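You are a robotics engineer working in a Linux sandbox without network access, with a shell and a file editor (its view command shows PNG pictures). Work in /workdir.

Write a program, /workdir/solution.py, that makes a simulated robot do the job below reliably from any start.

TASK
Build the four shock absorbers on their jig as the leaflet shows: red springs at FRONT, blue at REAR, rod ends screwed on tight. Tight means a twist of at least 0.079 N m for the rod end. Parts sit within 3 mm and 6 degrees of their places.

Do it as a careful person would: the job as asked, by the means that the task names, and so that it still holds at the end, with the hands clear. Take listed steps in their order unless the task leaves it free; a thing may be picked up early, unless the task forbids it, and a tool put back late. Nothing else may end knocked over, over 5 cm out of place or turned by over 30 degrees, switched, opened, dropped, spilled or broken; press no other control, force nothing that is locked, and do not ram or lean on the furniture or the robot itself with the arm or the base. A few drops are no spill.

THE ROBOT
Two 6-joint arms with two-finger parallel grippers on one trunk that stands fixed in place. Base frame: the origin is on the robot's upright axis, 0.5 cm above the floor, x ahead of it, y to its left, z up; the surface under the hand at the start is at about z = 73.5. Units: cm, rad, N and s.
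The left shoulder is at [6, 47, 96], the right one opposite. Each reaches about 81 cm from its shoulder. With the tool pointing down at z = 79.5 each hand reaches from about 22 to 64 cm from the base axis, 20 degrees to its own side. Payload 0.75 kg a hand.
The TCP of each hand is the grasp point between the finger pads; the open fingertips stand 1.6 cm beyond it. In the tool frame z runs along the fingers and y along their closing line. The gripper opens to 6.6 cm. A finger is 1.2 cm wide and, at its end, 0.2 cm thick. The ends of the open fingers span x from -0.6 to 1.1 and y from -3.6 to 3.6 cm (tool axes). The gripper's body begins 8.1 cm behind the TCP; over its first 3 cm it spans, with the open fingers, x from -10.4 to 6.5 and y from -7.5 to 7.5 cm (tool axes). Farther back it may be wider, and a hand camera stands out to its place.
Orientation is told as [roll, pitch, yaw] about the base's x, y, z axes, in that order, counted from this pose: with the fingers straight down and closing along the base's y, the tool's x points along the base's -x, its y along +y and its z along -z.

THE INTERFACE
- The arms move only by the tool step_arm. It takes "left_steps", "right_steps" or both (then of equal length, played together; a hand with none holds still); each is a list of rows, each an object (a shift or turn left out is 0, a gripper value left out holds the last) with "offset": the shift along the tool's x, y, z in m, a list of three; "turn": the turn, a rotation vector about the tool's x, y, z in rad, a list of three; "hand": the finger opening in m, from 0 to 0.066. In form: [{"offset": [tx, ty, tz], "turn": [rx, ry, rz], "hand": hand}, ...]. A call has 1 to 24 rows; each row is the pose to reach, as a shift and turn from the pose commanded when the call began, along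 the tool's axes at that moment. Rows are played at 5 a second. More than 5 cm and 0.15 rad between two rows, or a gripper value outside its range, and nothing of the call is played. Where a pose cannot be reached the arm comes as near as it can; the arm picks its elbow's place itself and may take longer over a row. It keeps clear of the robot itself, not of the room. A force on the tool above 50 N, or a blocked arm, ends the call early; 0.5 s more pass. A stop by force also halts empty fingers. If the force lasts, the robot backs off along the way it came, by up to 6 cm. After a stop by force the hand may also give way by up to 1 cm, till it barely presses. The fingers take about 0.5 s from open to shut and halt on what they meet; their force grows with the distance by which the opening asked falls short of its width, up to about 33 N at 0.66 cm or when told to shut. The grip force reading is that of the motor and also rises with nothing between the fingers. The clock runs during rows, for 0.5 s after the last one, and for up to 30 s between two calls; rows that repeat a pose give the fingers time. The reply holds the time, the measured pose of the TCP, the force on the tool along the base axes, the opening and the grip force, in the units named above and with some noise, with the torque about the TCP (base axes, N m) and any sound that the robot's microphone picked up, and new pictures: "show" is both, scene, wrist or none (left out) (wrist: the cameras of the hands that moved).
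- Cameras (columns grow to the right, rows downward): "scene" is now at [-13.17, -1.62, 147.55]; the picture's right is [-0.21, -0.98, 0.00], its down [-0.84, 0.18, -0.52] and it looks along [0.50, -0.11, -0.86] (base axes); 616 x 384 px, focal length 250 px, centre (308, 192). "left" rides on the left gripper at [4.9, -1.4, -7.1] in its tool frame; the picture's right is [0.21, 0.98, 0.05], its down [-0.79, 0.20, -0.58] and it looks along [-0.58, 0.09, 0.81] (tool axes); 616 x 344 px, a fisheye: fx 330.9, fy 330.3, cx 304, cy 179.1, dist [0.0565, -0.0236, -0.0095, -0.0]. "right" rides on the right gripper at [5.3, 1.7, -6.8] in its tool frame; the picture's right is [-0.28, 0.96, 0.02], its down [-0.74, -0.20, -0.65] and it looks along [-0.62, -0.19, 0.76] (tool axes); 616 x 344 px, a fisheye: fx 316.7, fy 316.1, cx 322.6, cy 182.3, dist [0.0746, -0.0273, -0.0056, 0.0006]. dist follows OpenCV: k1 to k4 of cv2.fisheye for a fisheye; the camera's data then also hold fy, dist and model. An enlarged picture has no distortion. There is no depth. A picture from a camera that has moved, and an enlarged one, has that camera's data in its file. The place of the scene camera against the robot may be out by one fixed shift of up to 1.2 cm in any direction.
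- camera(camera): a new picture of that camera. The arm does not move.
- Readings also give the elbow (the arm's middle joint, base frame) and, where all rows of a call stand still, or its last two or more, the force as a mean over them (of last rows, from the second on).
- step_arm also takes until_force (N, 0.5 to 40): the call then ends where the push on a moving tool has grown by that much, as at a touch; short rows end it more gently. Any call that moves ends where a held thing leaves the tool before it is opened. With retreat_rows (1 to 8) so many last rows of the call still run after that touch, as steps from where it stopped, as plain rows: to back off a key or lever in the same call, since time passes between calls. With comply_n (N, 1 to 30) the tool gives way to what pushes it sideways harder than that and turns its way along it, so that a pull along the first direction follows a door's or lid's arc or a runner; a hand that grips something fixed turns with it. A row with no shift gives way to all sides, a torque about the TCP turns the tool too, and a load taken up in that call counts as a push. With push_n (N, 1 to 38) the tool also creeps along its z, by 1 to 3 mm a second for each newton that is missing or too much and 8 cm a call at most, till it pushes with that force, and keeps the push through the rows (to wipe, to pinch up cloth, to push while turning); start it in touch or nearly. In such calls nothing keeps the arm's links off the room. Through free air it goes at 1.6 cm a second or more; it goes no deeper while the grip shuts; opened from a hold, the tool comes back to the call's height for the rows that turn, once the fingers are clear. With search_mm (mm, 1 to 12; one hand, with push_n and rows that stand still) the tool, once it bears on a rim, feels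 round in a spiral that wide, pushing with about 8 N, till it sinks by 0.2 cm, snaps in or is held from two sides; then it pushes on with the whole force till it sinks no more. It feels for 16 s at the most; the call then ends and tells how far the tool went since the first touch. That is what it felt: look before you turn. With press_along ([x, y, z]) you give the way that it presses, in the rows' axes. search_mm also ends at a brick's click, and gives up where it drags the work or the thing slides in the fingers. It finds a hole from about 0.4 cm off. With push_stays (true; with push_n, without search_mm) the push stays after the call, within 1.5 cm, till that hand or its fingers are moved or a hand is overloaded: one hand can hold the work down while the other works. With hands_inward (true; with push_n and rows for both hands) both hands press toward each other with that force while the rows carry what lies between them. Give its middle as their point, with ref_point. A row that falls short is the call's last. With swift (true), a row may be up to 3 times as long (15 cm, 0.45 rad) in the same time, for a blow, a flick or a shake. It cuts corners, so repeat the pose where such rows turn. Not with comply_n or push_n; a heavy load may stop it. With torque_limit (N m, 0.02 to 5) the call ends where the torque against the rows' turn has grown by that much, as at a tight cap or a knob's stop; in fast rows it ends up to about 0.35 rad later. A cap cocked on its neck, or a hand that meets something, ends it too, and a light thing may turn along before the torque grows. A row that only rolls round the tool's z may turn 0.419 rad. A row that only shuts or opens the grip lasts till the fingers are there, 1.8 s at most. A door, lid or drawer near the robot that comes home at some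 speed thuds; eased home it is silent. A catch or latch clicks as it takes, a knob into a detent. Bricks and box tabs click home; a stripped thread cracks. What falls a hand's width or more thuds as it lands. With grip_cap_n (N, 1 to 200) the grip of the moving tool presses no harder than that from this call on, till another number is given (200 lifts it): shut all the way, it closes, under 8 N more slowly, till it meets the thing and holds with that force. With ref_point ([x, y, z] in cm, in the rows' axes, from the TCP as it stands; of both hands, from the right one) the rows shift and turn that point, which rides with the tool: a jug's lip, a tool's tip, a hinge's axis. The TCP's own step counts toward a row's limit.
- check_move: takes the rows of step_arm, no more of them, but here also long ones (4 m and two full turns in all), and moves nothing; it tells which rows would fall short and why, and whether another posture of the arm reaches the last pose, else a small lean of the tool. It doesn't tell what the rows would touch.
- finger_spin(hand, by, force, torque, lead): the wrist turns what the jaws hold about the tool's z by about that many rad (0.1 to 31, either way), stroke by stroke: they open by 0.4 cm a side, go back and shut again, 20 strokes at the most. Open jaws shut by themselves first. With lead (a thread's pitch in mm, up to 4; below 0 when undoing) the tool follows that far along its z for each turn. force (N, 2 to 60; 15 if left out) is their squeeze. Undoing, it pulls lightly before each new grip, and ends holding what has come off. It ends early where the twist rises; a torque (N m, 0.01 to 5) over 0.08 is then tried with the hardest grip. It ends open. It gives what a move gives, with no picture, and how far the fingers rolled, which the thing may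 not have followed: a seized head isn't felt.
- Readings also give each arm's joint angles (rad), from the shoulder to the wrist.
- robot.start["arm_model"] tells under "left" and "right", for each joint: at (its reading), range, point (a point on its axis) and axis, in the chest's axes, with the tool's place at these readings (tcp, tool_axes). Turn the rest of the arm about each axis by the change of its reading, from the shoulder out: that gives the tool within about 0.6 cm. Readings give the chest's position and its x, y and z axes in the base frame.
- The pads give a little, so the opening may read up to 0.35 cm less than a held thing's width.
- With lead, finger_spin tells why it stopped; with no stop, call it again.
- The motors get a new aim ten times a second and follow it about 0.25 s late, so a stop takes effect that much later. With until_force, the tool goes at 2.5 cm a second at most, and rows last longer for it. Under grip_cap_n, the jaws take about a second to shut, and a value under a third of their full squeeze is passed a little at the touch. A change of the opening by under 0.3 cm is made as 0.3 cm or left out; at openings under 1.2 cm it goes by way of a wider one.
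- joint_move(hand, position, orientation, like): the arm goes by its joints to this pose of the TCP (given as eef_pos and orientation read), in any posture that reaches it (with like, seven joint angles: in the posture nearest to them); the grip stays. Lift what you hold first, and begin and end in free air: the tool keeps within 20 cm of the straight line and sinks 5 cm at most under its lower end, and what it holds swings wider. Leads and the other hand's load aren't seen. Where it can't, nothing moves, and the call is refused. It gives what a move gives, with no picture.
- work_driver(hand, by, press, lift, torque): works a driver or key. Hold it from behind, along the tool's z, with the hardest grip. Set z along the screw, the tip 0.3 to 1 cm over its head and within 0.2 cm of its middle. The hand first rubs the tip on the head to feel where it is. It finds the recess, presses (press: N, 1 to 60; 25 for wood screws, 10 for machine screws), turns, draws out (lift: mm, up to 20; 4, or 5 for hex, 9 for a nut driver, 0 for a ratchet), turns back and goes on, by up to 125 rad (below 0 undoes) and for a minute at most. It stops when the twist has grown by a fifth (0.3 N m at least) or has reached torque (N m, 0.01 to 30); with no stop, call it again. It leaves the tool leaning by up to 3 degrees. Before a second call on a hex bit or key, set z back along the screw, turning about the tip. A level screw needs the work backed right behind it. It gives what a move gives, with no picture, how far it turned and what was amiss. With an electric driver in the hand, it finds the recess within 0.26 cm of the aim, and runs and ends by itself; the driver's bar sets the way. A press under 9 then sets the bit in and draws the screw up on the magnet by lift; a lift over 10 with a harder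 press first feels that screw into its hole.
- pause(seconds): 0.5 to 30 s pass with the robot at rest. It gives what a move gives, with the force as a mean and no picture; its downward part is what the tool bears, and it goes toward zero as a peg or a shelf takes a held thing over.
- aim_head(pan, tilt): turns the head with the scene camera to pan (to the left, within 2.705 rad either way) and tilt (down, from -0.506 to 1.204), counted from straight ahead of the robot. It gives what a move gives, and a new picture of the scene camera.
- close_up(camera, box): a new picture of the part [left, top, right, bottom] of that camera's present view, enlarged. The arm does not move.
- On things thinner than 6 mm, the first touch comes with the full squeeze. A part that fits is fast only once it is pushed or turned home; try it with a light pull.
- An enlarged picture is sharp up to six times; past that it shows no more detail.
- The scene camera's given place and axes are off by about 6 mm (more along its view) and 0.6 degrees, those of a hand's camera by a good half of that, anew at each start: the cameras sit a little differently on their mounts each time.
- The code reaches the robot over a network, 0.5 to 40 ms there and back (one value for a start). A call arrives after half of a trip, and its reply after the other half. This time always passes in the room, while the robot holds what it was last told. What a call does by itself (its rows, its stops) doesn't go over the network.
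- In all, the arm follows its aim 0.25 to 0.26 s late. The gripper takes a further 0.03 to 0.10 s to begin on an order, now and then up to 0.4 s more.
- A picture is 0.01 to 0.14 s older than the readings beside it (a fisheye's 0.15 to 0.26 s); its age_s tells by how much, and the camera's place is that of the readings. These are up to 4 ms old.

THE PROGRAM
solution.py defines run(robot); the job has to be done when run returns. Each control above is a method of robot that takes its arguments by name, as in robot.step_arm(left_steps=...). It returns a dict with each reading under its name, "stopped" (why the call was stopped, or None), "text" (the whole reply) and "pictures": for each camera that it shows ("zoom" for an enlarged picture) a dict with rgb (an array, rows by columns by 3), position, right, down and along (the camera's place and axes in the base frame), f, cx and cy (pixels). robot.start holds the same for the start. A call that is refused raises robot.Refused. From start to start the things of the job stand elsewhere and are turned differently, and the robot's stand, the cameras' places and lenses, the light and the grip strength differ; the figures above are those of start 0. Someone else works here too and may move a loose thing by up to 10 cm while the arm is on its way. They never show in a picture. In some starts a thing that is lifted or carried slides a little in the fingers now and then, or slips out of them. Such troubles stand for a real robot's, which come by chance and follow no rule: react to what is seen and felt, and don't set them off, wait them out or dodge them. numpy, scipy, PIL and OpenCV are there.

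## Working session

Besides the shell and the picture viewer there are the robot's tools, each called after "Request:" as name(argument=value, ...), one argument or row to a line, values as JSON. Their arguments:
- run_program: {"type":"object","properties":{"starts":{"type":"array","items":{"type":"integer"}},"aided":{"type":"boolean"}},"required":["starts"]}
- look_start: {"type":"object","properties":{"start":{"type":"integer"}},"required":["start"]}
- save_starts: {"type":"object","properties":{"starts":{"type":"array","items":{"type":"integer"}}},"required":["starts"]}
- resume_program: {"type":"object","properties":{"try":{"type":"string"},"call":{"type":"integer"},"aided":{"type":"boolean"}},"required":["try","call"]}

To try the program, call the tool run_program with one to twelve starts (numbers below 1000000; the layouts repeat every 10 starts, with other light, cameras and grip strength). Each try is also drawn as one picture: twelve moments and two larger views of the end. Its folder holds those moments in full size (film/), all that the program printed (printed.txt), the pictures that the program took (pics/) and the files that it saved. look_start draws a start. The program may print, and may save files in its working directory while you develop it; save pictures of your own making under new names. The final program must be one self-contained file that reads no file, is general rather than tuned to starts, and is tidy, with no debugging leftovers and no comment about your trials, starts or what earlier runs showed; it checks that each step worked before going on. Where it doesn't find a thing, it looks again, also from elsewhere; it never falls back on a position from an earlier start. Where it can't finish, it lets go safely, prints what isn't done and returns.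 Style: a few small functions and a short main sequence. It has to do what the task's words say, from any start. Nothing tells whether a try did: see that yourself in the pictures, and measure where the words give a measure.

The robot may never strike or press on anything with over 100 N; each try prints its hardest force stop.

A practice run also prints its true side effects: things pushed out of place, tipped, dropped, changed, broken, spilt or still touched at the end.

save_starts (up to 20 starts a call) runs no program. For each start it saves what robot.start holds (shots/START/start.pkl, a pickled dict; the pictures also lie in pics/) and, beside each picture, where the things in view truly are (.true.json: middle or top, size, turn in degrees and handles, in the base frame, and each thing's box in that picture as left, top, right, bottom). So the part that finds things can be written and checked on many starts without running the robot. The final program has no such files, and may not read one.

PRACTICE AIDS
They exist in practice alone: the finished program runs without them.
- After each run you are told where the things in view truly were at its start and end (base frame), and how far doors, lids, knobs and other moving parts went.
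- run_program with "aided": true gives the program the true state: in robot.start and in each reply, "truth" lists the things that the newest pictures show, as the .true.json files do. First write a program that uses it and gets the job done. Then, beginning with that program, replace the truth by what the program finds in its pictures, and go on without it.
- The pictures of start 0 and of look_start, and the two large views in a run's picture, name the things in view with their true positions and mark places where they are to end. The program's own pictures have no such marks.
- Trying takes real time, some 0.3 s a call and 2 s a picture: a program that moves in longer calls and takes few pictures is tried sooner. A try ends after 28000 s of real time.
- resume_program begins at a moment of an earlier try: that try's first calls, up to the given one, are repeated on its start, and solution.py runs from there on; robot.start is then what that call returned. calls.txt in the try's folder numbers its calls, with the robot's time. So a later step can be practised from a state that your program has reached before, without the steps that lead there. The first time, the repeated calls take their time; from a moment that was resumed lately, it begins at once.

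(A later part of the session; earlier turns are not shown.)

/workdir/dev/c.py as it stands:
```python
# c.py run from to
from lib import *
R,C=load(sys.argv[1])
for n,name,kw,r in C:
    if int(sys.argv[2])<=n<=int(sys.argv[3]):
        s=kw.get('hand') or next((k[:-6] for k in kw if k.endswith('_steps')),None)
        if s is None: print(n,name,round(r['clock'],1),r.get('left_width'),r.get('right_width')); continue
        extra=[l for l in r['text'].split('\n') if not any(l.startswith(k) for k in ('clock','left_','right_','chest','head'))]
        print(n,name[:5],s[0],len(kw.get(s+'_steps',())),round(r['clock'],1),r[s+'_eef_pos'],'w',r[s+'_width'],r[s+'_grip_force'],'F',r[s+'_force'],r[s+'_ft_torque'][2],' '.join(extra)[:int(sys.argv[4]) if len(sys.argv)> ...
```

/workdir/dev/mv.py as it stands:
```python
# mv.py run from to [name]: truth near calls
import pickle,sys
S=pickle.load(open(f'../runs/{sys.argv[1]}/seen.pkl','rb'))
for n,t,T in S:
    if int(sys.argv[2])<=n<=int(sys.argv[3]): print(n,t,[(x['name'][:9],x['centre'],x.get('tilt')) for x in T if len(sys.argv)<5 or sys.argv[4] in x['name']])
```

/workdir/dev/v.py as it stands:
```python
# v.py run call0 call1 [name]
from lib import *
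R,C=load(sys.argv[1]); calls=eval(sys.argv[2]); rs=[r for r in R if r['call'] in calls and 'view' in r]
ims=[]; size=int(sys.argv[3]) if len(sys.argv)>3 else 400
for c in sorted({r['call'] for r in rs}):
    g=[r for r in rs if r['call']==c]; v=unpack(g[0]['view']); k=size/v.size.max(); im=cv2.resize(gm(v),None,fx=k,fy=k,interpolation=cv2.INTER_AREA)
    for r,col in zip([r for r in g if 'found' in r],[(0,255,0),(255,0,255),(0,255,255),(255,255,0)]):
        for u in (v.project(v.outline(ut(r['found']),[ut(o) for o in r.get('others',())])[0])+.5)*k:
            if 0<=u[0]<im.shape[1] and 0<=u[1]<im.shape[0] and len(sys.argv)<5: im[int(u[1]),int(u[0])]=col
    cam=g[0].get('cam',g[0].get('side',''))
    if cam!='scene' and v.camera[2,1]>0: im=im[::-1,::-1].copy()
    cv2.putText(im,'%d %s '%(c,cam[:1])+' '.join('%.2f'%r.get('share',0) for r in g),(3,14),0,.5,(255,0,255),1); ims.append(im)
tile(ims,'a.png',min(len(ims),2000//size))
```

View /workdir/dev/a.png

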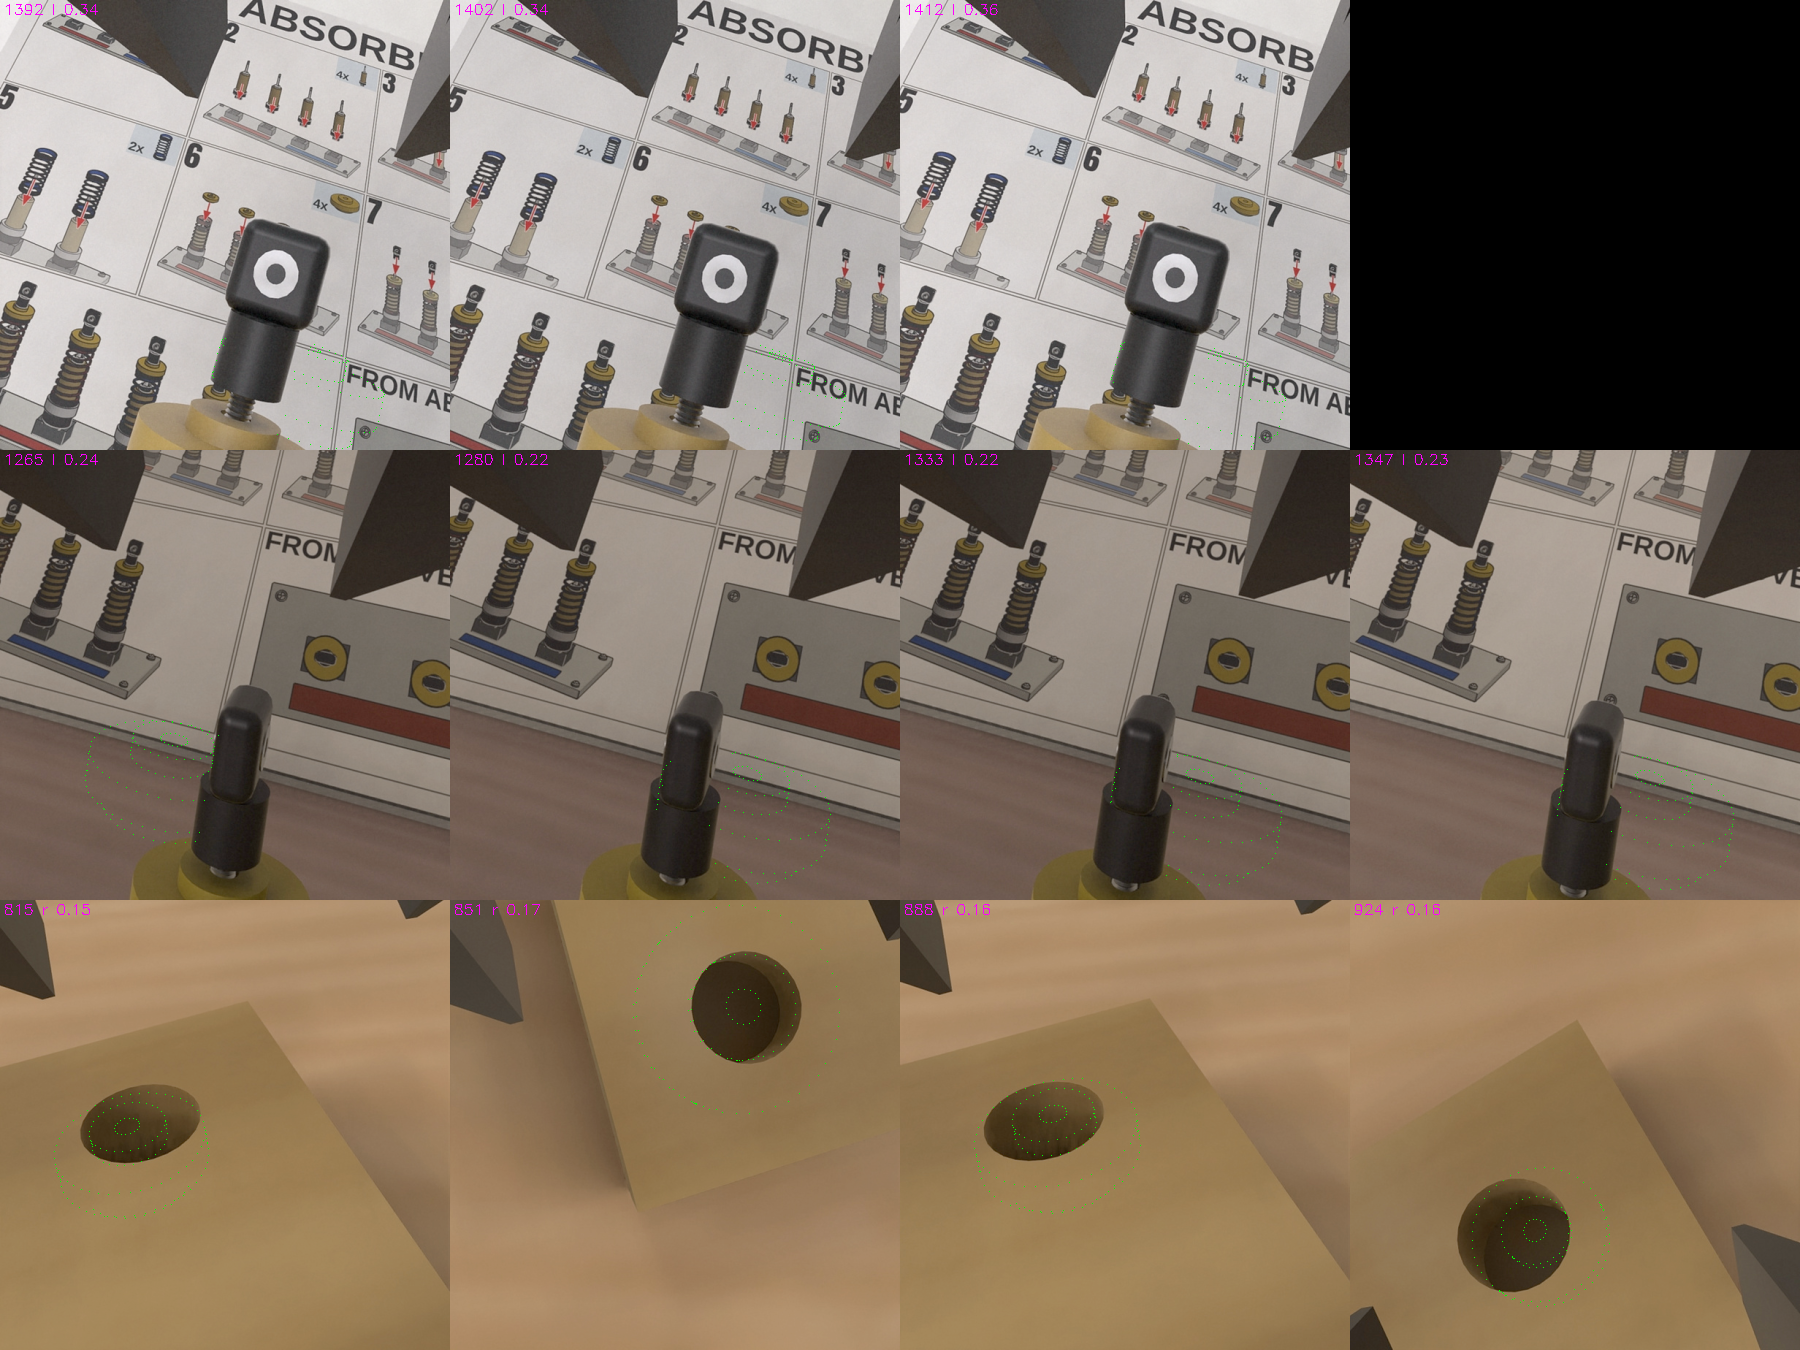

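```bash
cd /workdir; cat src/30_vision.py src/20_shapes.py
```

```text
# ---------------------------------------------------------------- pictures

RAY_STEPS = np.r_[np.geomspace(0.06, 1.5, 14), np.arange(1.8, 12, 0.4)]
# Shares of an outline that meet edges in a picture.
FAINTLY, FAIRLY, CLEARLY = 0.3, 0.4, 0.55


def best_first(pairs):
    return sorted(pairs, key=lambda pair: -pair[1])


def camera_pose(picture):
    axes = np.c_[picture["right"], picture["down"], picture["along"]]
    return pose(picture["position"], Rotation.from_matrix(axes).as_matrix())


def box_round(pixel, size, picture):
    """A box of that size round the pixel, pushed inside the picture."""
    half = np.array(size) / 2
    centre = np.clip(pixel, half, np.array(picture["rgb"].shape[1::-1]) - half)
    return np.r_[centre - half, centre + half].tolist()


class View:
    """An enlarged picture and the pose of its camera."""

    def __init__(self, picture, camera):
        self.camera = camera
        self.focal, self.centre = picture["f"], np.array([picture["cx"], picture["cy"]])
        self.rgb = picture["rgb"]
        self.size = np.array(self.rgb.shape[1::-1])
        self.image = cv2.GaussianBlur(20 * np.sqrt(self.rgb.astype(np.float32) + 10), (0, 0), 0.9)
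        self.noise = max(np.median(norm(self.image[::3, 2:] - self.image[::3, :-2], axis=2)), 0.8)
        self.maps = {}

    def project(self, points):
        local = (points - self.camera[:3, 3]) @ self.camera[:3, :3]
        return local[..., :2] / np.maximum(local[..., 2:], 0.01) * self.focal + self.centre

    def shows(self, pixels):
        return np.all((pixels > 3) & (pixels < self.size - 4), axis=-1)

    def on_level(self, pixels, height):
        """The points at that height which these pixels show."""
        rays = np.c_[(np.atleast_2d(pixels) - self.centre) / self.focal, np.ones(np.size(pixels) // 2)]
        rays = rays @ self.camera[:3, :3].T
        return self.camera[:3, 3] + rays * (height - self.camera[2, 3]) / rays[:, 2:]

    def hidden(self, points, things):
        rays = points[:, None] + RAY_STEPS[:, None] * unit(self.camera[:3, 3] - points)[:, None]
        return np.any([thing.contains(rays).any(1) for thing in things], axis=0)

    def outline(self, thing, others=()):
        """Points and tangents of the thing's edges that no solid hides."""
        edges = thing.shape.edges
        points = apply(thing.pose, edges[:, :3] * thing.scale)
        tangents, radius = edges[:, 3:6] @ thing.pose[:3, :3].T, edges[:, 6:] * thing.scale
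        toward = self.camera[:3, 3] - points
        toward -= tangents * np.sum(toward * tangents, 1, keepdims=True)
        ratio = np.clip(radius / norm(toward, axis=1, keepdims=True), -1, 1)
        points += radius * (np.cross(tangents, unit(toward)) * np.sqrt(1 - ratio ** 2) + unit(toward) * ratio)
        keep = (np.abs(ratio[:, 0]) < 1) & ~self.hidden(points, [thing, *others])
        return points[keep], tangents[keep]

    def normals(self, points, tangents):
        along = unit(self.project(points + 0.01 * tangents) - self.project(points))
        return along[:, ::-1] * [-1, 1]

    def edge_maps(self, slack):
        """For eight directions, how surely an edge lies within some pixels."""
        if slack not in self.maps:
            dx, dy = (cv2.Sobel(self.image, -1, *order) / (4 * self.noise) for order in ((1, 0), (0, 1)))
            xx, yy, xy = (np.einsum("ijk,ijk->ij", a, b) for a, b in ((dx, dx), (dy, dy), (dx, dy)))
            strength, direction = (xx + yy) / (xx + yy + 16), np.arctan2(2 * xy, xx - yy)
            disc = cv2.getStructuringElement(cv2.MORPH_ELLIPSE, (2 * slack + 1,) * 2)
            maps = [strength * np.maximum(2 * np.cos(direction - k * np.pi / 4) - 1, 0) for k in range(8)]
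            maps = np.array([cv2.GaussianBlur(cv2.dilate(m, disc), (0, 0), 0.7 * slack) for m in maps])
            self.maps[slack] = np.pad(maps - 0.5 * maps.mean(0), ((0, 0), (1, 1), (1, 1)))
        return self.maps[slack]

    def scan(self, thing, shifts, slack, others=(), samples=120):
        """How well the thing's outline meets the picture's edges at each of the shifts."""
        points, tangents = self.outline(thing, others)
        if not len(points):
            return np.zeros(len(shifts))
        chosen = np.linspace(0, len(points) - 1, min(samples, len(points))).astype(int)
        bins = np.round(heading(self.normals(points[chosen], tangents[chosen]).T) * 8 / np.pi).astype(int) % 8
        points, shifts = apply(inv(self.camera), points[chosen]), shifts @ self.camera[:3, :3]
        maps, scores = self.edge_maps(slack), []
        for some in np.array_split(shifts.astype(np.float32), len(shifts) // 500 + 1):
            *across, depth = some.T[:, :, None] + points.T.astype(np.float32)[:, None]
            u, v = (np.clip(x / depth * float(self.focal) + float(centre + 1.5), 0, int(size) + 1).astype(int)
                    for x, centre, size in zip(across, self.centre, self.size))
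            scores.append(maps[bins, v, u].mean(1))
        return np.concatenate(scores)

    def best_shift(self, thing, shifts, *options):
        """The thing at the best of the shifts, and its score."""
        scores = self.scan(thing, shifts, *options)
        return thing.shifted(shifts[scores.argmax()]), scores.max()

    def crossings(self, pixels, normals, reach):
        """Offsets and weights of the picture's edges along the normals."""
        steps = np.arange(-reach - 2, reach + 3)
        lines = (pixels[:, None] + steps[:, None] * normals[:, None]).astype(np.float32)
        colours = cv2.remap(self.image, lines, None, cv2.INTER_LINEAR, borderMode=cv2.BORDER_REPLICATE)
        slope = norm(colours[:, 2:] - colours[:, :-2], axis=2) / self.noise
        before, peak, after = slope[:, :-2], slope[:, 1:-1], slope[:, 2:]
        offsets = steps[2:-2] + np.clip(0.5 * (before - after) / np.minimum(before - 2 * peak + after, -1e-6), -1, 1)
        return offsets, (peak > before) * (peak >= after) * peak ** 4 / (peak ** 4 + 3.5 ** 4)

    def fit(self, thing, others=(), reach=6.0, sigma=(1, 1, 1, 0.1, 0.1, 0.1), centre=None):
        """The thing moved so that its outline lies on the picture's edges, and the share that does.

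        sigma tells how far it may be shifted and turned, reach how many pixels it may be off."""
        centre = thing.pose[:3, 3] if centre is None else centre
        prior, change, fitted = np.diag(1 / np.square(sigma)), np.zeros(6), thing
        for width in np.geomspace(reach, 0.8, 2 + int(np.log2(reach))):
            points, tangents = self.outline(fitted, others)
            inside = self.shows(self.project(points))
            if inside.sum() < 12:
                return thing, 0.0
            points, normals = points[inside], self.normals(points[inside], tangents[inside])
            pixels = self.project(points)
            offsets, strength = self.crossings(pixels, normals, int(3 * width) + 1)
            slope = np.array([np.sum((self.project(points + 1e-3 * axis) - pixels) * normals, 1)
                              for axis in np.eye(3)]).T / 1e-3
            jacobian, step = np.c_[slope, np.cross(points - centre - change[:3], slope)], np.zeros(6)
            for _ in range(12):
                match = strength * np.exp(-0.5 * ((offsets - (jacobian @ step)[:, None]) / width) ** 2)
                weights = match / (match.sum(1, keepdims=True) + 0.3) / width ** 2
                step = np.linalg.solve(jacobian.T * weights.sum(1) @ jacobian + prior,
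                                       jacobian.T @ np.sum(weights * offsets, 1) - prior @ change)
            change += step
            fitted = thing.at(moved(thing.pose, change[:3], change[3:], centre))
        return fitted, match.max(1).sum() / max(len(points), 25)

    def sweep(self, thing, radius, layer=0.0):
        """Shifts across the line of sight to the thing, and how many pixels they lie apart."""
        ray = thing.middle - self.camera[:3, 3]
        pixel = norm(ray) / self.focal
        slack = int(np.clip(radius / pixel / 15, 2, 5))
        across = span(radius, slack * pixel)
        return grid([layer], across, across) @ np.linalg.svd(ray[None])[2], slack

    def offset(self, things, radius, others=()):
        """The shift at which the things, moved together, best meet the picture's edges."""
        shifts, slack = self.sweep(things[0], radius)
        return shifts[sum(self.scan(thing, shifts, slack, [*things, *others]) for thing in things).argmax()]

    def find(self, thing, radius, others=(), depth=0.0, **options):
        """As fit, for a thing that may be so far off across the line of sight and along it."""
        fits = []
        for layer in span(depth, 0.03 * norm(thing.middle - self.camera[:3, 3])):
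            shifts, slack = self.sweep(thing, radius, layer)
            fits.append(self.fit(self.best_shift(thing, shifts, slack, others)[0], others, 2 * slack, **options))
        return best_first(fits)[0]

    def seek(self, thing, radius, others=(), **options):
        """As find, but where the thing does not show clearly it searches farther."""
        near = self.find(thing, radius, others, **options)
        far = near if near[1] > CLEARLY else self.find(thing, 3 * radius, others, radius, **options)
        return far if far[1] > max(near[1], FAIRLY) + 0.1 else near


# ---------------------------------------------------------------- shapes
# An edge sample is a point, a tangent and the signed radius by which the edge is rounded.

def line(start, end, count, radius=0.0):
    start, end = np.array(start, float), np.array(end, float)
    points = np.linspace(start, end, count + 2)[1:-1]
    return np.vstack([np.c_[points, np.tile([*unit(end - start), side], (count, 1))]
                      for side in {radius, -radius}])


def circle(radius, height):
    angles = np.linspace(0, 2 * np.pi, int(12 + 26 * radius), endpoint=False)
    cos, sin, zero = np.cos(angles), np.sin(angles), 0 * angles
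    return np.c_[radius * cos, radius * sin, zero + height, -sin, cos, zero, zero]


def cylinder(radius, low, high):
    sides = line(low * UP, high * UP, int(2 + 5 * (high - low)), radius)
    return np.vstack([circle(radius, low), circle(radius, high), sides])


def rectangle(xs, ys, height):
    corners = np.array([(xs[i], ys[j], height) for i, j in ((0, 0), (1, 0), (1, 1), (0, 1), (0, 0))])
    return np.vstack([line(a, b, int(1.5 * norm(b - a)) + 3) for a, b in zip(corners, corners[1:])])


def block_edges(half, centre, radius=0.0):
    corners = grid(*[[radius - h, h - radius] for h in half]) + centre
    return np.vstack([line(a, b, int(1.5 * norm(b - a)) + 4, radius)
                      for a, b in itertools.combinations(corners, 2) if np.count_nonzero(a != b) == 1])


def block(half, centre, radius=0.0):
    """Inside test of a rounded block."""
    core = np.array(half) - radius - 0.01
    return lambda p: norm(np.maximum(np.abs(p - centre) - core, 0), axis=-1) <= radius


def tube(radius, low, high, bore=-1.0):
    """Inside test of a tube on the z axis."""
    def inside(p):
        distance = np.hypot(p[..., 0], p[..., 1])
        return (distance > bore + 0.02) & (distance < radius - 0.02) & (p[..., 2] > low) & (p[..., 2] < high)
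    return inside


def row_of_balls(start, end, count):
    return np.linspace(start, end, count)


class Shape:
    """Edges to look for, solids that hide edges, and balls to keep clear of."""

    def __init__(self, name, edges, solids, balls):
        self.name, self.edges, self.solids, self.balls = name, np.vstack(edges), solids, np.vstack(balls)
        self.height = self.edges[:, 2].max()


class Thing:
    """A shape at a pose and scale."""

    def __init__(self, shape, frame, scale):
        self.shape, self.pose, self.scale = shape, frame, scale

    def at(self, frame):
        return Thing(self.shape, frame, self.scale)

    def shifted(self, shift):
        return self.at(pose(shift) @ self.pose)

    def point(self, height):
        return apply(self.pose, height * self.scale * UP)

    @property
    def middle(self):
        return self.point(self.shape.height / 2)

    @property
    def balls(self):
        return placed(self.pose, self.shape.balls * self.scale)

    def contains(self, points):
        local = apply(inv(self.pose), points) / self.scale
        return np.any([inside(local) for inside in self.shape.solids], axis=0)


def obstacle(balls):
    return Thing(Shape("obstacle", [np.zeros(7)], [], [np.reshape(balls, (-1, 4))]), pose(), 1.0)


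def fingers_shape(width):
    """The fingertips in the tool frame, with balls round the whole hand."""
    edges, balls = [], [row_of_balls((x, -6, -10, 2.5), (x, 6, -10, 2.5), 5) for x in (-1.5, 1.5)]
    balls += [row_of_balls((0, 0, -14, 4.5), (0, 0, -20, 4.5), 3), (-8, -1.5, -13, 3.6), (-8, 1.5, -13, 3.6)]
    for side in (1, -1):
        tip, back, window = ((np.array(points) + (0, width / 2, 0)) * (1, side, 1) for points in (
            [(-0.156, -0.01, 1.6), (0.85, -0.01, 1.6), (0.85, 0.16, 1.6), (-0.156, 0.16, 1.6)],
            [(-1.2, 0.281, -1.4), (1.435, 0.281, -1.4), (1.45, 1.44, -1.4), (-1.3, 1.44, -1.4)],
            [(0.24, 0.164, -0.19), (-0.185, 0.281, -1.4), (0.47, 0.281, -1.4)]))
        edges += [line(a, b, 20) for a, b in zip(tip, back)] + [line(tip[0], tip[1], 14), line(tip[1], tip[2], 3)]
        edges += [line(window[0], corner, 10) for corner in window[1:]]
        for depth in (0.1, 0.45, 0.9, 1.5, 2.3, 3.3, 4.6, 6.2, 8.0):
            radius, flare = min(0.09 + 0.17 * depth, 1.2), min(depth, 6.2)
            y = side * (width / 2 + 0.07 * flare + radius)
            balls.append(row_of_balls((radius - 0.2 - 0.4 * flare, y, 1.6 - depth, radius),
                                      (0.88 + 0.28 * flare - radius, y, 1.6 - depth, radius), 3))

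    def inside(p):
        x, y, depth = p[..., 0], np.abs(p[..., 1]) - width / 2, 1.6 - p[..., 2]
        return ((depth > 0) & (depth < 7) & (y > 0.02 + 0.097 * depth) & (y < 0.13 + 0.427 * depth)
                & (x > -0.13 - 0.348 * depth) & (x < 0.82 + 0.195 * depth))
    return Shape("fingers", edges, [inside], balls)


def spring_shape(name):
    ends = [(0, 0.545), (5.305, 5.85)]
    edges = [circle(radius, height) for radius in (1.25, 1.095) for height in np.ravel(ends)]
    edges += [line(low * UP, high * UP, 4, 1.29) for low, high in ends]
    return Shape(name, edges, [tube(1.25, *end, 1.095) for end in ends],
                 [row_of_balls((0, 0, 0.8, 1.45), (0, 0, 5, 1.45), 4)])


def eye_edges(block_size, ring_height, ring_depth):
    """Edges of a flat eye with a metal ring on each face."""
    rings = [circle(radius, side * ring_depth) for radius in (0.346, 0.346, 0.142) for side in (1, -1)]
    return block_edges(*block_size), np.vstack(rings)[:, [0, 2, 1, 3, 5, 4, 6]] + np.eye(7)[2] * ring_height


PLATE_THICKNESS, SOCKET_HEIGHT = 0.58, 1.3
PLATE = ((4.2, 14.99, PLATE_THICKNESS / 2), (-0.04, 0, -PLATE_THICKNESS / 2))
SOCKET_PLACES = np.array([(0, y, 0) for y in (10.5, 3.5, -3.5, -10.5)])
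SOCKET_BLOCKS = [((1.15, 1.45, SOCKET_HEIGHT / 2), place + SOCKET_HEIGHT / 2 * UP) for place in SOCKET_PLACES]
SOCKET = Shape("socket", [block_edges(SOCKET_BLOCKS[0][0], SOCKET_HEIGHT / 2 * UP)], [tube(1, 0, 1)], [(0, 0, 0.3, 1.9)])
JIG = Shape("jig",
            [block_edges(*PLATE), rectangle((-3.59, -2), (1.8, 12.2), 0), rectangle((-3.59, -2), (-12.2, -1.8), 0),
             *[block_edges(*socket) for socket in SOCKET_BLOCKS],
             *[rectangle((-0.42, 0.42), (y - 0.75, y + 0.75), 1.14) for _, y, _ in SOCKET_PLACES]],
            [block(*PLATE), *[block(half - 0.08 * UP, centre - 0.08 * UP) for half, centre in SOCKET_BLOCKS]],
            [*[(*edge[:3], 0.45) for edge in rectangle((-3.9, 3.9), (-14.7, 14.7), -0.3)],
             *[(0, y, 0.3, 1.9) for _, y, _ in SOCKET_PLACES]])

STRIP_HEIGHT, STAND_FLOOR = 0.97, 0.62
BOARD = ((9.12, 2.47, STRIP_HEIGHT / 2), STRIP_HEIGHT / 2 * UP)
PEG_PLACES = np.array([(x, 0, STRIP_HEIGHT) for x in (-6.92, -2.31, 2.31, 6.92)])
STRIP = Shape("peg strip", [block_edges(*BOARD), *[line(peg, peg + 0.5 * UP, 4, 0.17) for peg in PEG_PLACES]],
              [block(*BOARD)],
              [*[(*edge[:3], 0.45) for edge in rectangle((-8.7, 8.7), (-2.05, 2.05), 0.3)],
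               *[(*peg + 0.3 * UP, 0.2) for peg in PEG_PLACES]])

COLLAR = Shape("collar", [cylinder(1.43, 0, 0.9), circle(1.075, 0.9), circle(1.015, 0.84), circle(1.015, 0.06)],
               [tube(1.43, 0, 0.9, 1.06)], [(0, 0, 0.1, 1.5)])
CUP_STEPS = [(1.07, 0, 0.35), (1.4, 0.35, 0.85), (0.7, 0.85, 1.15)]
CUP = Shape("cup", [*[cylinder(*step) for step in CUP_STEPS], circle(0.233, 1.15)],
            [tube(*step) for step in CUP_STEPS], [(0, 0, 0.1, 1.5)])
RED_SPRING, BLUE_SPRING = spring_shape("red spring"), spring_shape("blue spring")

ROD_HEAD, DAMPER_EYE = ((0.688, 0.352, 0.697), 1.705 * UP, 0.245), ((0.684, 0.372, 0.8), 0.8 * UP, 0.18)
ROD_END = Shape("rod end", [cylinder(0.542, 0, 1.015), circle(0.3, 0), *eye_edges(ROD_HEAD, 1.71, 0.378)],
                [tube(0.542, 0, 1.015), block(*ROD_HEAD), block((0.4, 0.408, 0.4), 1.71 * UP)],
                [(0, 0, 0.55, 0.7), (0, 0, 1.75, 0.8)])

DAMPER_STEPS = [(1.3, 1.19, 2.14), (1, 2.19, 6.81), (0.595, 7, 7.3), (0.187, 7.4, 9.8), (0.187, 9.8, 10.52)]
DAMPER = Shape("damper",
               [*[cylinder(*step) for step in DAMPER_STEPS], circle(0.815, 7), circle(0.5, 7.4), circle(0.1, 10.6),
                *eye_edges(DAMPER_EYE, 0.585, 0.433)],
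               [*[tube(*step) for step in DAMPER_STEPS], tube(1.25, 2, 2.18), tube(0.815, 6, 7), tube(0.5, 7, 7.4),
                block(*DAMPER_EYE)],
               [(0, 0, 0.7, 0.8), row_of_balls((0, 0, 1.8, 1.3), (0, 0, 6.3, 1.1), 5),
                row_of_balls((0, 0, 7.5, 0.3), (0, 0, 10.4, 0.3), 6)])
ROD = Shape("damper's rod", [DAMPER.edges[DAMPER.edges[:, 2] > 5.5]], DAMPER.solids, DAMPER.balls)
EYE = Shape("eye", [cylinder(*DAMPER_STEPS[0]), *eye_edges(DAMPER_EYE, 0.585, 0.433)], DAMPER.solids, DAMPER.balls)
```

```bash
cd /workdir/dev; ./lg 051_start58 "collar 0 try 0" 50 | cut -c1-200; grep -A14 "cannot reach" ../runs/051_start58/log.txt | head -30 | cut -c1-150
```

```text
-- collar 0 try 0 call 472 t 629
fetch collar 0.63
take right collar [240. 43.] 0.45 [66.57 -23.51 75.15] off [0.17 -0.22 -0.06] miss [0.06 -0.07 0.01] 2.64 q2 0.87 481
 load moved [0.19 0.1 -0.03] 0.0 0.88 483
 plan right 0 0.64 1.33
-- ready collar 0 call 483 t 641
 l [0.04 0.23 1.1] 0.76 0.69 [0. 0.] r [0.01 0.01 1.16] 0.84 0.66 [0. 0.] => [0.07 0.02 1.11] err [-0.02 -0.08 0.05] 495
 l [-0.1 0.15 0.12] 0.77 0.72 [0. 0.] r [-0.14 -0.13 0.04] 0.82 0.62 [0. 0.] => [-0.05 -0.12 0.07] err [-0.03 -0.1 0.07] 501
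 peck [0.06 -0.02 -0.7]
 l [-0.05 0.2 -0.75] 0.76 0.74 [-0. -0.] r [-0.28 -0.05 -0.61] 0.77 0.56 [-0. -0.] => [-0.01 -0.02 -0.78] err [0.04 -0.09 0.14] 504
 down 0.6 [0.14 0.14 0.16]
steady 0.37 [-0.5 1.37 0.38 -1.01 1.45 1.71]
Setback: the left arm cannot reach that far
-- collar 0 try 1 call 509 t 676
seat collar 0 [-0.01 -0.01 4.05] 0.3 0.24 522
seat collar 0 [0. 0.01 3.66] 0.42 0.28 530
seat damper 0 [0.33 0.41 -0.29] 0.29 0.29 537
seat damper 0 [0.11 -0.4 -0.02] 0.24 0.24 544
-- damper 0 try 0 call 544 t 726
fetch damper 2.07
take left damper [98. 69.] 5.6 [41.4 3.22 75.86] off [0.13 -0. 0.03] miss [0.08 -0.17 0.09] 1.74 q2 0.86 574
 load moved [0.18 -0.09 0.01] 1.0 0.61 576
 eye -35.0 0.87 586
 plan left 0 inf 1.03
 hand over 3.02
take right damper [210. 112.] 2.9 [33.22 -3.12 90.54] off [0.05 -0.03 -0.03] miss [0.01 0.03 -0.07] 2.58 q2 1.25 598
 load moved [-0.01 0.04 -0.15] 3.0 0.61 601
 plan right 0 inf 1.03
 hand over 1.04
 load moved [-0.8 0.91 -0.98] 35.0 0.36 607
Setback: the damper is not where it was expected
 sigma=(1, 1, 1, lean, lean, turn), centre=thing.middle))
-- damper 0 try 1 call 611 t 840
 plan right 0 inf 1.03
 hand over 1.66
 load moved [0.1 0.15 -0.51] 4.0 0.31 616
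Setback: the damper is not where it was expected
 sigma=(1, 1, 1, lean, lean, turn), centre=thing.middle))
-- damper 0 try 2 call 620 t 852
 plan right 0 inf 1.03
 hand over 1.81
 load moved [-0. 0.07 0.2] 10.0 0.33 627
Setback: the damper is not where it was expected
 sigma=(1, 1, 1, lean, lean, turn), centre=thing.middle))
-- damper 0 try 3 call 631 t 867
 plan right 0 inf 1.03
 hand over 1.88
 load moved [0.82 -0.07 0.09] 13.0 0.35 636
Setback: the damper is not where it was expected
 sigma=(1, 1, 1, lean, lean, turn), centre=thing.middle))
Setback: the left arm cannot reach that far
Traceback (most recent call last):
  File "solution.py", line 2039, in persist
    put_on(bench, shape, socket, attempt, search_anew)
    ~~~~~~^^^^^^^^^^^^^^^^^^^^^^^^^^^^^^^^^^^^^^^^^^^^
  File "solution.py", line 2013, in put_on
    fit(bench, arm, socket, *plan)
    ~~~^^^^^^^^^^^^^^^^^^^^^^^^^^^
  File "solution.py", line 1764, in fit
    steadied = shape is COLLAR and steady(bench, arm, socket)
                                   ~~~~~~^^^^^^^^^^^^^^^^^^^^
  File "solution.py", line 1739, in steady
    found = come_up(bench, other, rod, other.forward(posture), [arm.fingers])
  File "solution.py", line 1339, in come_up
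    arm.slide(backed(thing.pose @ hand, distance))
--
    raise Setback(f"the {self.side} arm cannot reach that far")
<run_path>.Setback: the left arm cannot reach that far

-- collar 0 try 1 call 509 t 676
seat collar 0 [-0.01 -0.01  4.05] 0.3 0.24 522
seat collar 0 [0.   0.01 3.66] 0.42 0.28 530
seat damper 0 [ 0.33  0.41 -0.29] 0.29 0.29 537
seat damper 0 [ 0.11 -0.4  -0.02] 0.24 0.24 544
-- damper 0 try 0 call 544 t 726
fetch damper 2.07
take left damper [98. 69.] 5.6 [41.4   3.22 75.86] off [ 0.13 -0.    0.03] miss [ 0.08 -0.17  0.09] 1.74 q2 0.86 574
  load moved [ 0.18 -0.09  0.01] 1.0 0.61 576
  eye -35.0 0.87 586
  plan left 0 inf 1.03
```

```bash
cd /workdir; cat src/40_arm.py
```

```text
# ---------------------------------------------------------------- arms
# Postures count six joints so that the tool's axes are Rz Ry Ry Rz Ry Rz, with straight links.

JOINTS = [0, 1, 3, 4, 5, 6]
LEEWAY = np.array([0.15, 0.025, 0.15, 0.15, 0.15, 0.15])
STRAIGHTEST_ELBOW = 0.2
OPEN_WIDE, SHUT = 6.6, 0.1


class Arm:
    """An arm with its hand camera. Poses are true ones: the readings corrected by the calibration."""

    def __init__(self, robot, side):
        self.robot, self.side = robot, side
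        model, self.lens = robot.start["arm_model"][side], robot.start["pictures"][side]
        shoulder, elbow, wrist = np.array(model["point"])[[1, 3, 5]]
        self.shoulder = shoulder + robot.start["chest position"]
        self.links = [norm(elbow - shoulder), norm(wrist - elbow), norm(model["tcp"] - wrist)]
        self.outward = np.sign(shoulder[1])
        self.signs = np.array([-self.outward, 1, 1, -self.outward, 1, -self.outward])
        self.zeros = np.array([0, 0.196, -0.196, 0, 0, 0])
        self.low, self.high = np.array(model["range"])[JOINTS].T + self.zeros + np.outer([0.4, -0.4], LEEWAY)
        self.low[2] = STRAIGHTEST_ELBOW
        self.offsets, self.shift, self.trim = np.zeros(6), np.zeros(3), np.zeros((2, 6))
        self.note(robot.start)
        self.mount = inv(self.tool) @ camera_pose(self.lens)
        self.aim, self.load, self.squeezing = None, None, False

    def note(self, reply):
        """Takes over the readings of a reply."""
        self.reply, self.width = reply, reply[self.side + "_width"]
        angles = np.array(reply[self.side + "_joint angles"])[JOINTS] * self.signs + self.zeros
        axes = Rotation.from_euler("xyz", reply[self.side + "_orientation"]).as_matrix() @ FINGERS_DOWN
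        finer = self.solutions(pose(reply[self.side + "_eef_pos"] + self.shift, axes))
        self.reading = next((q for q in finer if norm(q - angles) < 0.02), angles)

    @property
    def posture(self):
        return self.reading + self.offsets

    @property
    def tool(self):
        return self.forward(self.posture)

    @property
    def fingers(self):
        return Thing(fingers_shape(self.width), self.tool, 1.0)

    @property
    def held(self):
        return self.load.at(self.tool @ self.load.pose)

    @property
    def camera(self):
        return self.tool @ self.mount

    @property
    def twist(self):
        return self.reply[self.side + "_ft_torque"][2]

    def hold(self, part):
        """Notes where the part in the fingers is."""
        self.load = part.at(inv(self.tool) @ part.pose)

    def elbow(self, q):
        return self.shoulder + self.shift + self.links[0] * rot_z(q[0]) @ rot_y(q[1]) @ UP

    def forward(self, q):
        forearm = rot_z(q[0]) @ rot_y(q[1] + q[2])
        axes = forearm @ rot_z(q[3]) @ rot_y(q[4]) @ rot_z(q[5])
        return pose(self.elbow(q) + self.links[1] * forearm[:, 2] + self.links[2] * axes[:, 2], axes)

    def solutions(self, tool):
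        upper, lower, hand = self.links
        wrist = tool[:3, 3] - hand * tool[:3, 2] - self.shoulder - self.shift
        cosine = (wrist @ wrist - upper ** 2 - lower ** 2) / (2 * upper * lower)
        if abs(cosine) > 1:
            return []
        waist, bend = heading(wrist), np.arccos(cosine)
        lift = np.arctan2(norm(wrist[:2]), wrist[2]) - np.arctan2(lower * np.sin(bend), upper + lower * cosine)
        rest = rot_y(-lift - bend) @ rot_z(-waist) @ tool[:3, :3]
        return [np.array([waist, lift, bend, heading(flip * rest[:, 2]), flip * tilt(rest),
                          np.arctan2(flip * rest[2, 1], -flip * rest[2, 0])]) for flip in (1, -1)]

    def inverse(self, tool, near=None):
        """The posture that reaches the pose, or None. With near, it continues that posture."""
        postures = [q for q in self.solutions(tool)
                    if np.all(q - self.offsets > self.low) and np.all(q - self.offsets < self.high)]
        if near is None:
            return min(postures, key=lambda q: abs(q[3]), default=None)
        return next((q for q in postures if np.abs(q - near).max() < 1.4), None)

    def limited(self, q):
        return np.clip(q, self.low + self.offsets, self.high + self.offsets)

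    def balls(self, q, hand):
        """Balls round the forearm, the camera and the hand."""
        tool = self.forward(q)
        forearm = row_of_balls((*self.elbow(q), 5), (*apply(tool, -self.links[2] * UP), 4), 8)
        return np.vstack([placed(tool, np.vstack([hand, (*apply(self.mount, -0.6 * UP), 1.5)])), forearm])

    def body(self, q, width):
        """The arm as an obstacle."""
        return obstacle(self.balls(q, fingers_shape(width).balls))

    def command(self, q, directions):
        """The motor angles at which the soft joints come to rest in the posture, coming in these directions."""
        hand = self.forward(q)[:3, 2]
        forearm, weight = rot_z(q[0]) @ rot_y(q[1] + q[2]), np.cross(UP, hand)
        lever = np.sin(q[1]) + 0.6 * np.sin(q[1] + q[2]) + 0.15 * hand @ rot_z(q[0])[:, 0]
        sag = [0, 4.5 + 17 * lever, 6, 11 * weight @ forearm[:, 2], 3 * weight @ forearm @ rot_z(q[3])[:, 1], 0]
        friction = np.array([2.0, 10 + 8.5 * abs(lever), 6.5, 2.3, 3, 2.2])
        trim = np.where(directions > 0, *self.trim) * np.abs(directions)
        return q - self.offsets + (directions * friction - sag) / 1000 + trim

    def jump(self, goal):
        """Goes straight through joint space, in legs so short that the robot takes no detour."""
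        start = self.posture
        points = np.array([self.forward(q)[:3, 3] for q in np.linspace(start, goal, 9)])
        bulge = norm(points - np.linspace(points[0], points[-1], 9), axis=1).max()
        dip = points[[0, -1], 2].min() - points[:, 2].min()
        for q in np.linspace(start, goal, 2 + int(np.sqrt(max(bulge / 16, dip / 3))))[1:]:
            self.move_joints(q)

    def move_joints(self, q, halvings=4):
        angles = self.command(q, np.clip((q - self.posture) / 0.02, -1, 1))
        aim = self.forward(angles)
        try:
            self.note(self.robot.joint_move(
                hand=self.side, position=(aim[:3, 3] - self.shift).tolist(),
                orientation=Rotation.from_matrix(aim[:3, :3] @ FINGERS_DOWN).as_euler("xyz").tolist(),
                like=np.insert((angles - self.zeros) * self.signs, 2, 0).tolist()))
        except self.robot.Refused as refusal:
            if halvings < 2: print("refused", self.side, self.posture, q, refusal)  # dev
            if not halvings:
                raise Setback(f"the {self.side} arm was refused: {refusal}") from None
            for leg in ((self.posture + q) / 2, q):
                self.move_joints(leg, halvings - 1)
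        else:
            self.finish(aim)

    def finish(self, aim):
        """The commanded pose is known only after a call that ran through."""
        self.aim = None if self.reply["stopped"] or "out of reach" in self.reply["text"] else aim
        if self.reply["stopped"]:
            raise Setback(f"the {self.side} arm was stopped: {self.reply['stopped']}")

    def play(self, rows, aim, **options):
        try:
            self.note(self.robot.step_arm(**{self.side + "_steps": rows}, **options))
        except self.robot.Refused as refusal:
            self.aim = None
            raise Setback(f"the {self.side} arm was refused: {refusal}") from None
        self.finish(aim)

    def follow(self, tools, free=True):
        """Plays a path of up to 20 poses. In free air, the miss at its end trims the friction model."""
        if self.aim is None:
            self.jump(self.posture)
        path = [self.posture]
        for tool in tools:
            path.append(self.inverse(tool, path[-1]))
            if path[-1] is None:
                raise Setback(f"the {self.side} arm cannot reach that far")
        steps = np.diff(path, axis=0)
        directions = np.sign(steps) * (np.abs(steps) * len(steps) > 0.001)
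        aims = [self.forward(self.command(q, d)) for q, d in zip(path, [*directions, directions[-1]])]
        rows = [inv(self.aim) @ aim for aim in aims + aims[-1:]]
        rows = [{"offset": (row[:3, 3] / 100).tolist(), "turn": rotvec(row).tolist()} for row in rows]
        swift = any(norm(rotvec(b @ inv(a))) > 0.14 for a, b in zip([self.aim, *aims], aims))
        self.play(rows, aims[-1], swift=swift)
        if free:
            miss = np.clip(path[-1] - self.posture, -0.008, 0.008) * [0.4, 0.6, 0.4, 0.1, 0.2, 0.1]
            self.trim = np.clip(self.trim + miss * [directions[-1] > 0, directions[-1] < 0], -0.012, 0.012)

    def slide(self, goal, step=1.0, free=True):
        """Goes along a straight line."""
        start = self.tool
        shift, turn = goal[:3, 3] - start[:3, 3], rotvec(goal @ inv(start))
        count = int(np.clip(max(norm(shift) / step, norm(turn) / 0.06) + 1.5, 1, 20))
        shares = np.sin(np.arange(1, count + 1) / count * np.pi / 2)
        self.follow([moved(start, share * shift, share * turn) for share in shares], free)

    def settle(self, goal, tolerance=0.12, tries=4):
        for _ in range(tries):
            self.slide(goal)
            if norm((goal - self.tool)[:3, 3]) < tolerance:
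                break

    def rest(self):
        self.note(self.robot.pause(seconds=0.5))

    def grip(self, width, **options):
        self.squeezing = width == 0
        self.play([{"hand": width / 100}] * 2, self.aim, **options)

    def open(self, width):
        if abs(self.width - width) > 0.3:
            self.grip(width)

    def look(self, point, radius):
        """An enlarged picture of the hand camera that shows so much round the point."""
        local = apply(inv(self.camera), point)
        angle = np.arctan2(norm(local[:2]), local[2])
        pixel = (self.lens["cx"], self.lens["cy"]) + self.lens["f"] * angle * unit(local[:2])
        size = np.clip(2 * self.lens["f"] * np.arctan(radius / norm(local)), 104, 336)
        reply = self.robot.close_up(camera=self.side, box=box_round(pixel, (size, size), self.lens))
        return View(reply["pictures"]["zoom"], self.camera)


class Head:
    """The scene camera, turned toward the table."""

    def __init__(self, robot, pan):
        self.robot = robot
        self.lens = robot.aim_head(pan=pan, tilt=0.85)["pictures"]["scene"]
        self.whole = View(self.lens, camera_pose(self.lens))

    def look(self, point, zoom=6.0):
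        box = box_round(self.whole.project(point), self.whole.size / zoom, self.lens)
        return View(self.robot.close_up(camera="scene", box=box)["pictures"]["zoom"], self.whole.camera)

    def panorama(self, points):
        """One sharp picture that shows all the points, put together from enlarged ones."""
        width, height = self.whole.size
        pixels = self.whole.project(points)
        cells = np.unique(pixels[self.whole.shows(pixels)] * 6 // self.whole.size, axis=0).astype(int)
        rgb = cv2.resize(self.lens["rgb"], None, fx=6, fy=6)
        for column, row in cells:
            box = np.array([column * width, row * height, (column + 1) * width, (row + 1) * height])
            tile = self.robot.close_up(camera="scene", box=(box / 6).tolist())["pictures"]["zoom"]
            place = rgb[box[1]:box[3], box[0]:box[2]]
            place[:] = np.clip(tile["rgb"] * np.median((place + 1.0) / (tile["rgb"] + 1.0), axis=(0, 1)), 0, 255)
        (left, top), (right, bottom) = cells.min(0) * self.whole.size, (cells.max(0) + 1) * self.whole.size
        return View({"rgb": rgb[top:bottom, left:right], "f": tile["f"], "cx": tile["cx"] + box[0] - left,
                     "cy": tile["cy"] + box[1] - top}, self.whole.camera)
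```

```bash
cd /workdir/dev; python3 c.py 051_start58 503 520 60; python3 mv.py 051_start58 500 530 damper; python3 v.py 051_start58 '[509,522,530,537,596,601,607,611]' 450
```

```text
505 step_ r 10 668.6 [49.92, 3.4, 80.26] w 2.61 32.9 F [-5.0, -7.4, 4.7] -0.24 right joints allow a turn about the tool's z of: [1.745, -4.
506 step_ l 2 673.1 [50.18, 16.17, 86.51] w 1.57 0.1 F [-8.6, 3.9, 3.8] -0.04 left joints allow a turn about the tool's z of: [0.873, -5.0
507 joint l 0 675.2 [52.92, 8.08, 88.87] w 1.57 0.2 F [-25.8, 12.7, 1.5] 0.19 
508 pause 676.3 1.57 2.61
510 pause 677.5 1.57 2.61
511 pause 678.5 1.57 2.61
512 step_ r 2 680.5 [49.93, 3.39, 80.24] w 3.6 0.1 F [-2.8, -4.0, -0.3] 0.08 right joints allow a turn about the tool's z of: [1.745, -4.
513 step_ r 7 682.5 [47.14, 2.92, 83.15] w 3.6 0.0 F [10.2, 16.5, -7.0] 0.25 right joints allow a turn about the tool's z of: [1.571, -4.
514 joint r 0 683.4 [47.68, 2.22, 90.45] w 3.6 0.1 F [0.3, 0.4, -5.4] 0.22 
515 joint r 0 685.2 [53.08, -50.5, 100.21] w 3.6 0.2 F [12.4, 1.6, -0.5] 0.15 
516 joint r 0 687.0 [22.78, -67.16, 104.01] w 3.6 0.1 F [7.1, -7.4, 1.4] 0.01 
517 step_ l 2 689.2 [52.9, 8.06, 88.86] w 6.58 0.0 F [15.0, -6.3, 0.5] -0.1 left joints allow a turn about the tool's z of: [1.396, -4.7
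518 joint l 0 690.9 [51.26, 6.45, 84.97] w 6.58 0.1 F [16.9, -10.0, -4.1] -0.06 
519 joint l 0 692.6 [43.23, 10.9, 88.22] w 6.58 0.1 F [9.2, -8.6, -5.4] -0.05 
520 joint l 0 693.5 [43.68, 11.32, 83.45] w 6.58 0.1 F [-2.5, 2.2, 5.2] -0.01 
500 663.2 [('damper', [49.4, -10.2, 80.4], 0), ('damper', [48.9, -16.7, 80.4], 0), ('damper', [49.9, -3.5, 80.4], 0), ('damper', [50.5, 3.1, 80.4], 0)]
501 663.2 [('damper', [49.4, -10.2, 80.4], 0), ('damper', [48.9, -16.7, 80.4], 0), ('damper', [49.9, -3.5, 80.4], 0), ('damper', [50.5, 3.1, 80.4], 0)]
503 665.6 [('damper', [49.4, -10.2, 80.4], 0), ('damper', [48.9, -16.7, 80.4], 0), ('damper', [49.9, -3.5, 80.4], 0), ('damper', [50.5, 3.1, 80.5], 1)]
504 665.6 [('damper', [49.4, -10.2, 80.4], 0), ('damper', [48.9, -16.7, 80.4], 0), ('damper', [49.9, -3.5, 80.4], 0), ('damper', [50.5, 3.1, 80.5], 1)]
509 676.3 [('damper', [49.4, -10.2, 80.4], 0), ('damper', [48.9, -16.7, 80.4], 0), ('damper', [49.9, -3.5, 80.4], 0), ('damper', [50.7, 3.2, 80.5], 4)]
522 694.5 [('damper', [49.4, -10.2, 80.4], 0), ('damper', [48.9, -16.7, 80.4], 0), ('damper', [49.9, -3.5, 80.4], 0), ('damper', [41.4, 3.1, 75.9], 90)]
530 706.4 [('damper', [49.4, -10.2, 80.4], 0), ('damper', [48.9, -16.7, 80.4], 0), ('damper', [49.9, -3.5, 80.4], 0), ('damper', [41.4, 3.1, 75.9], 90)]
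```

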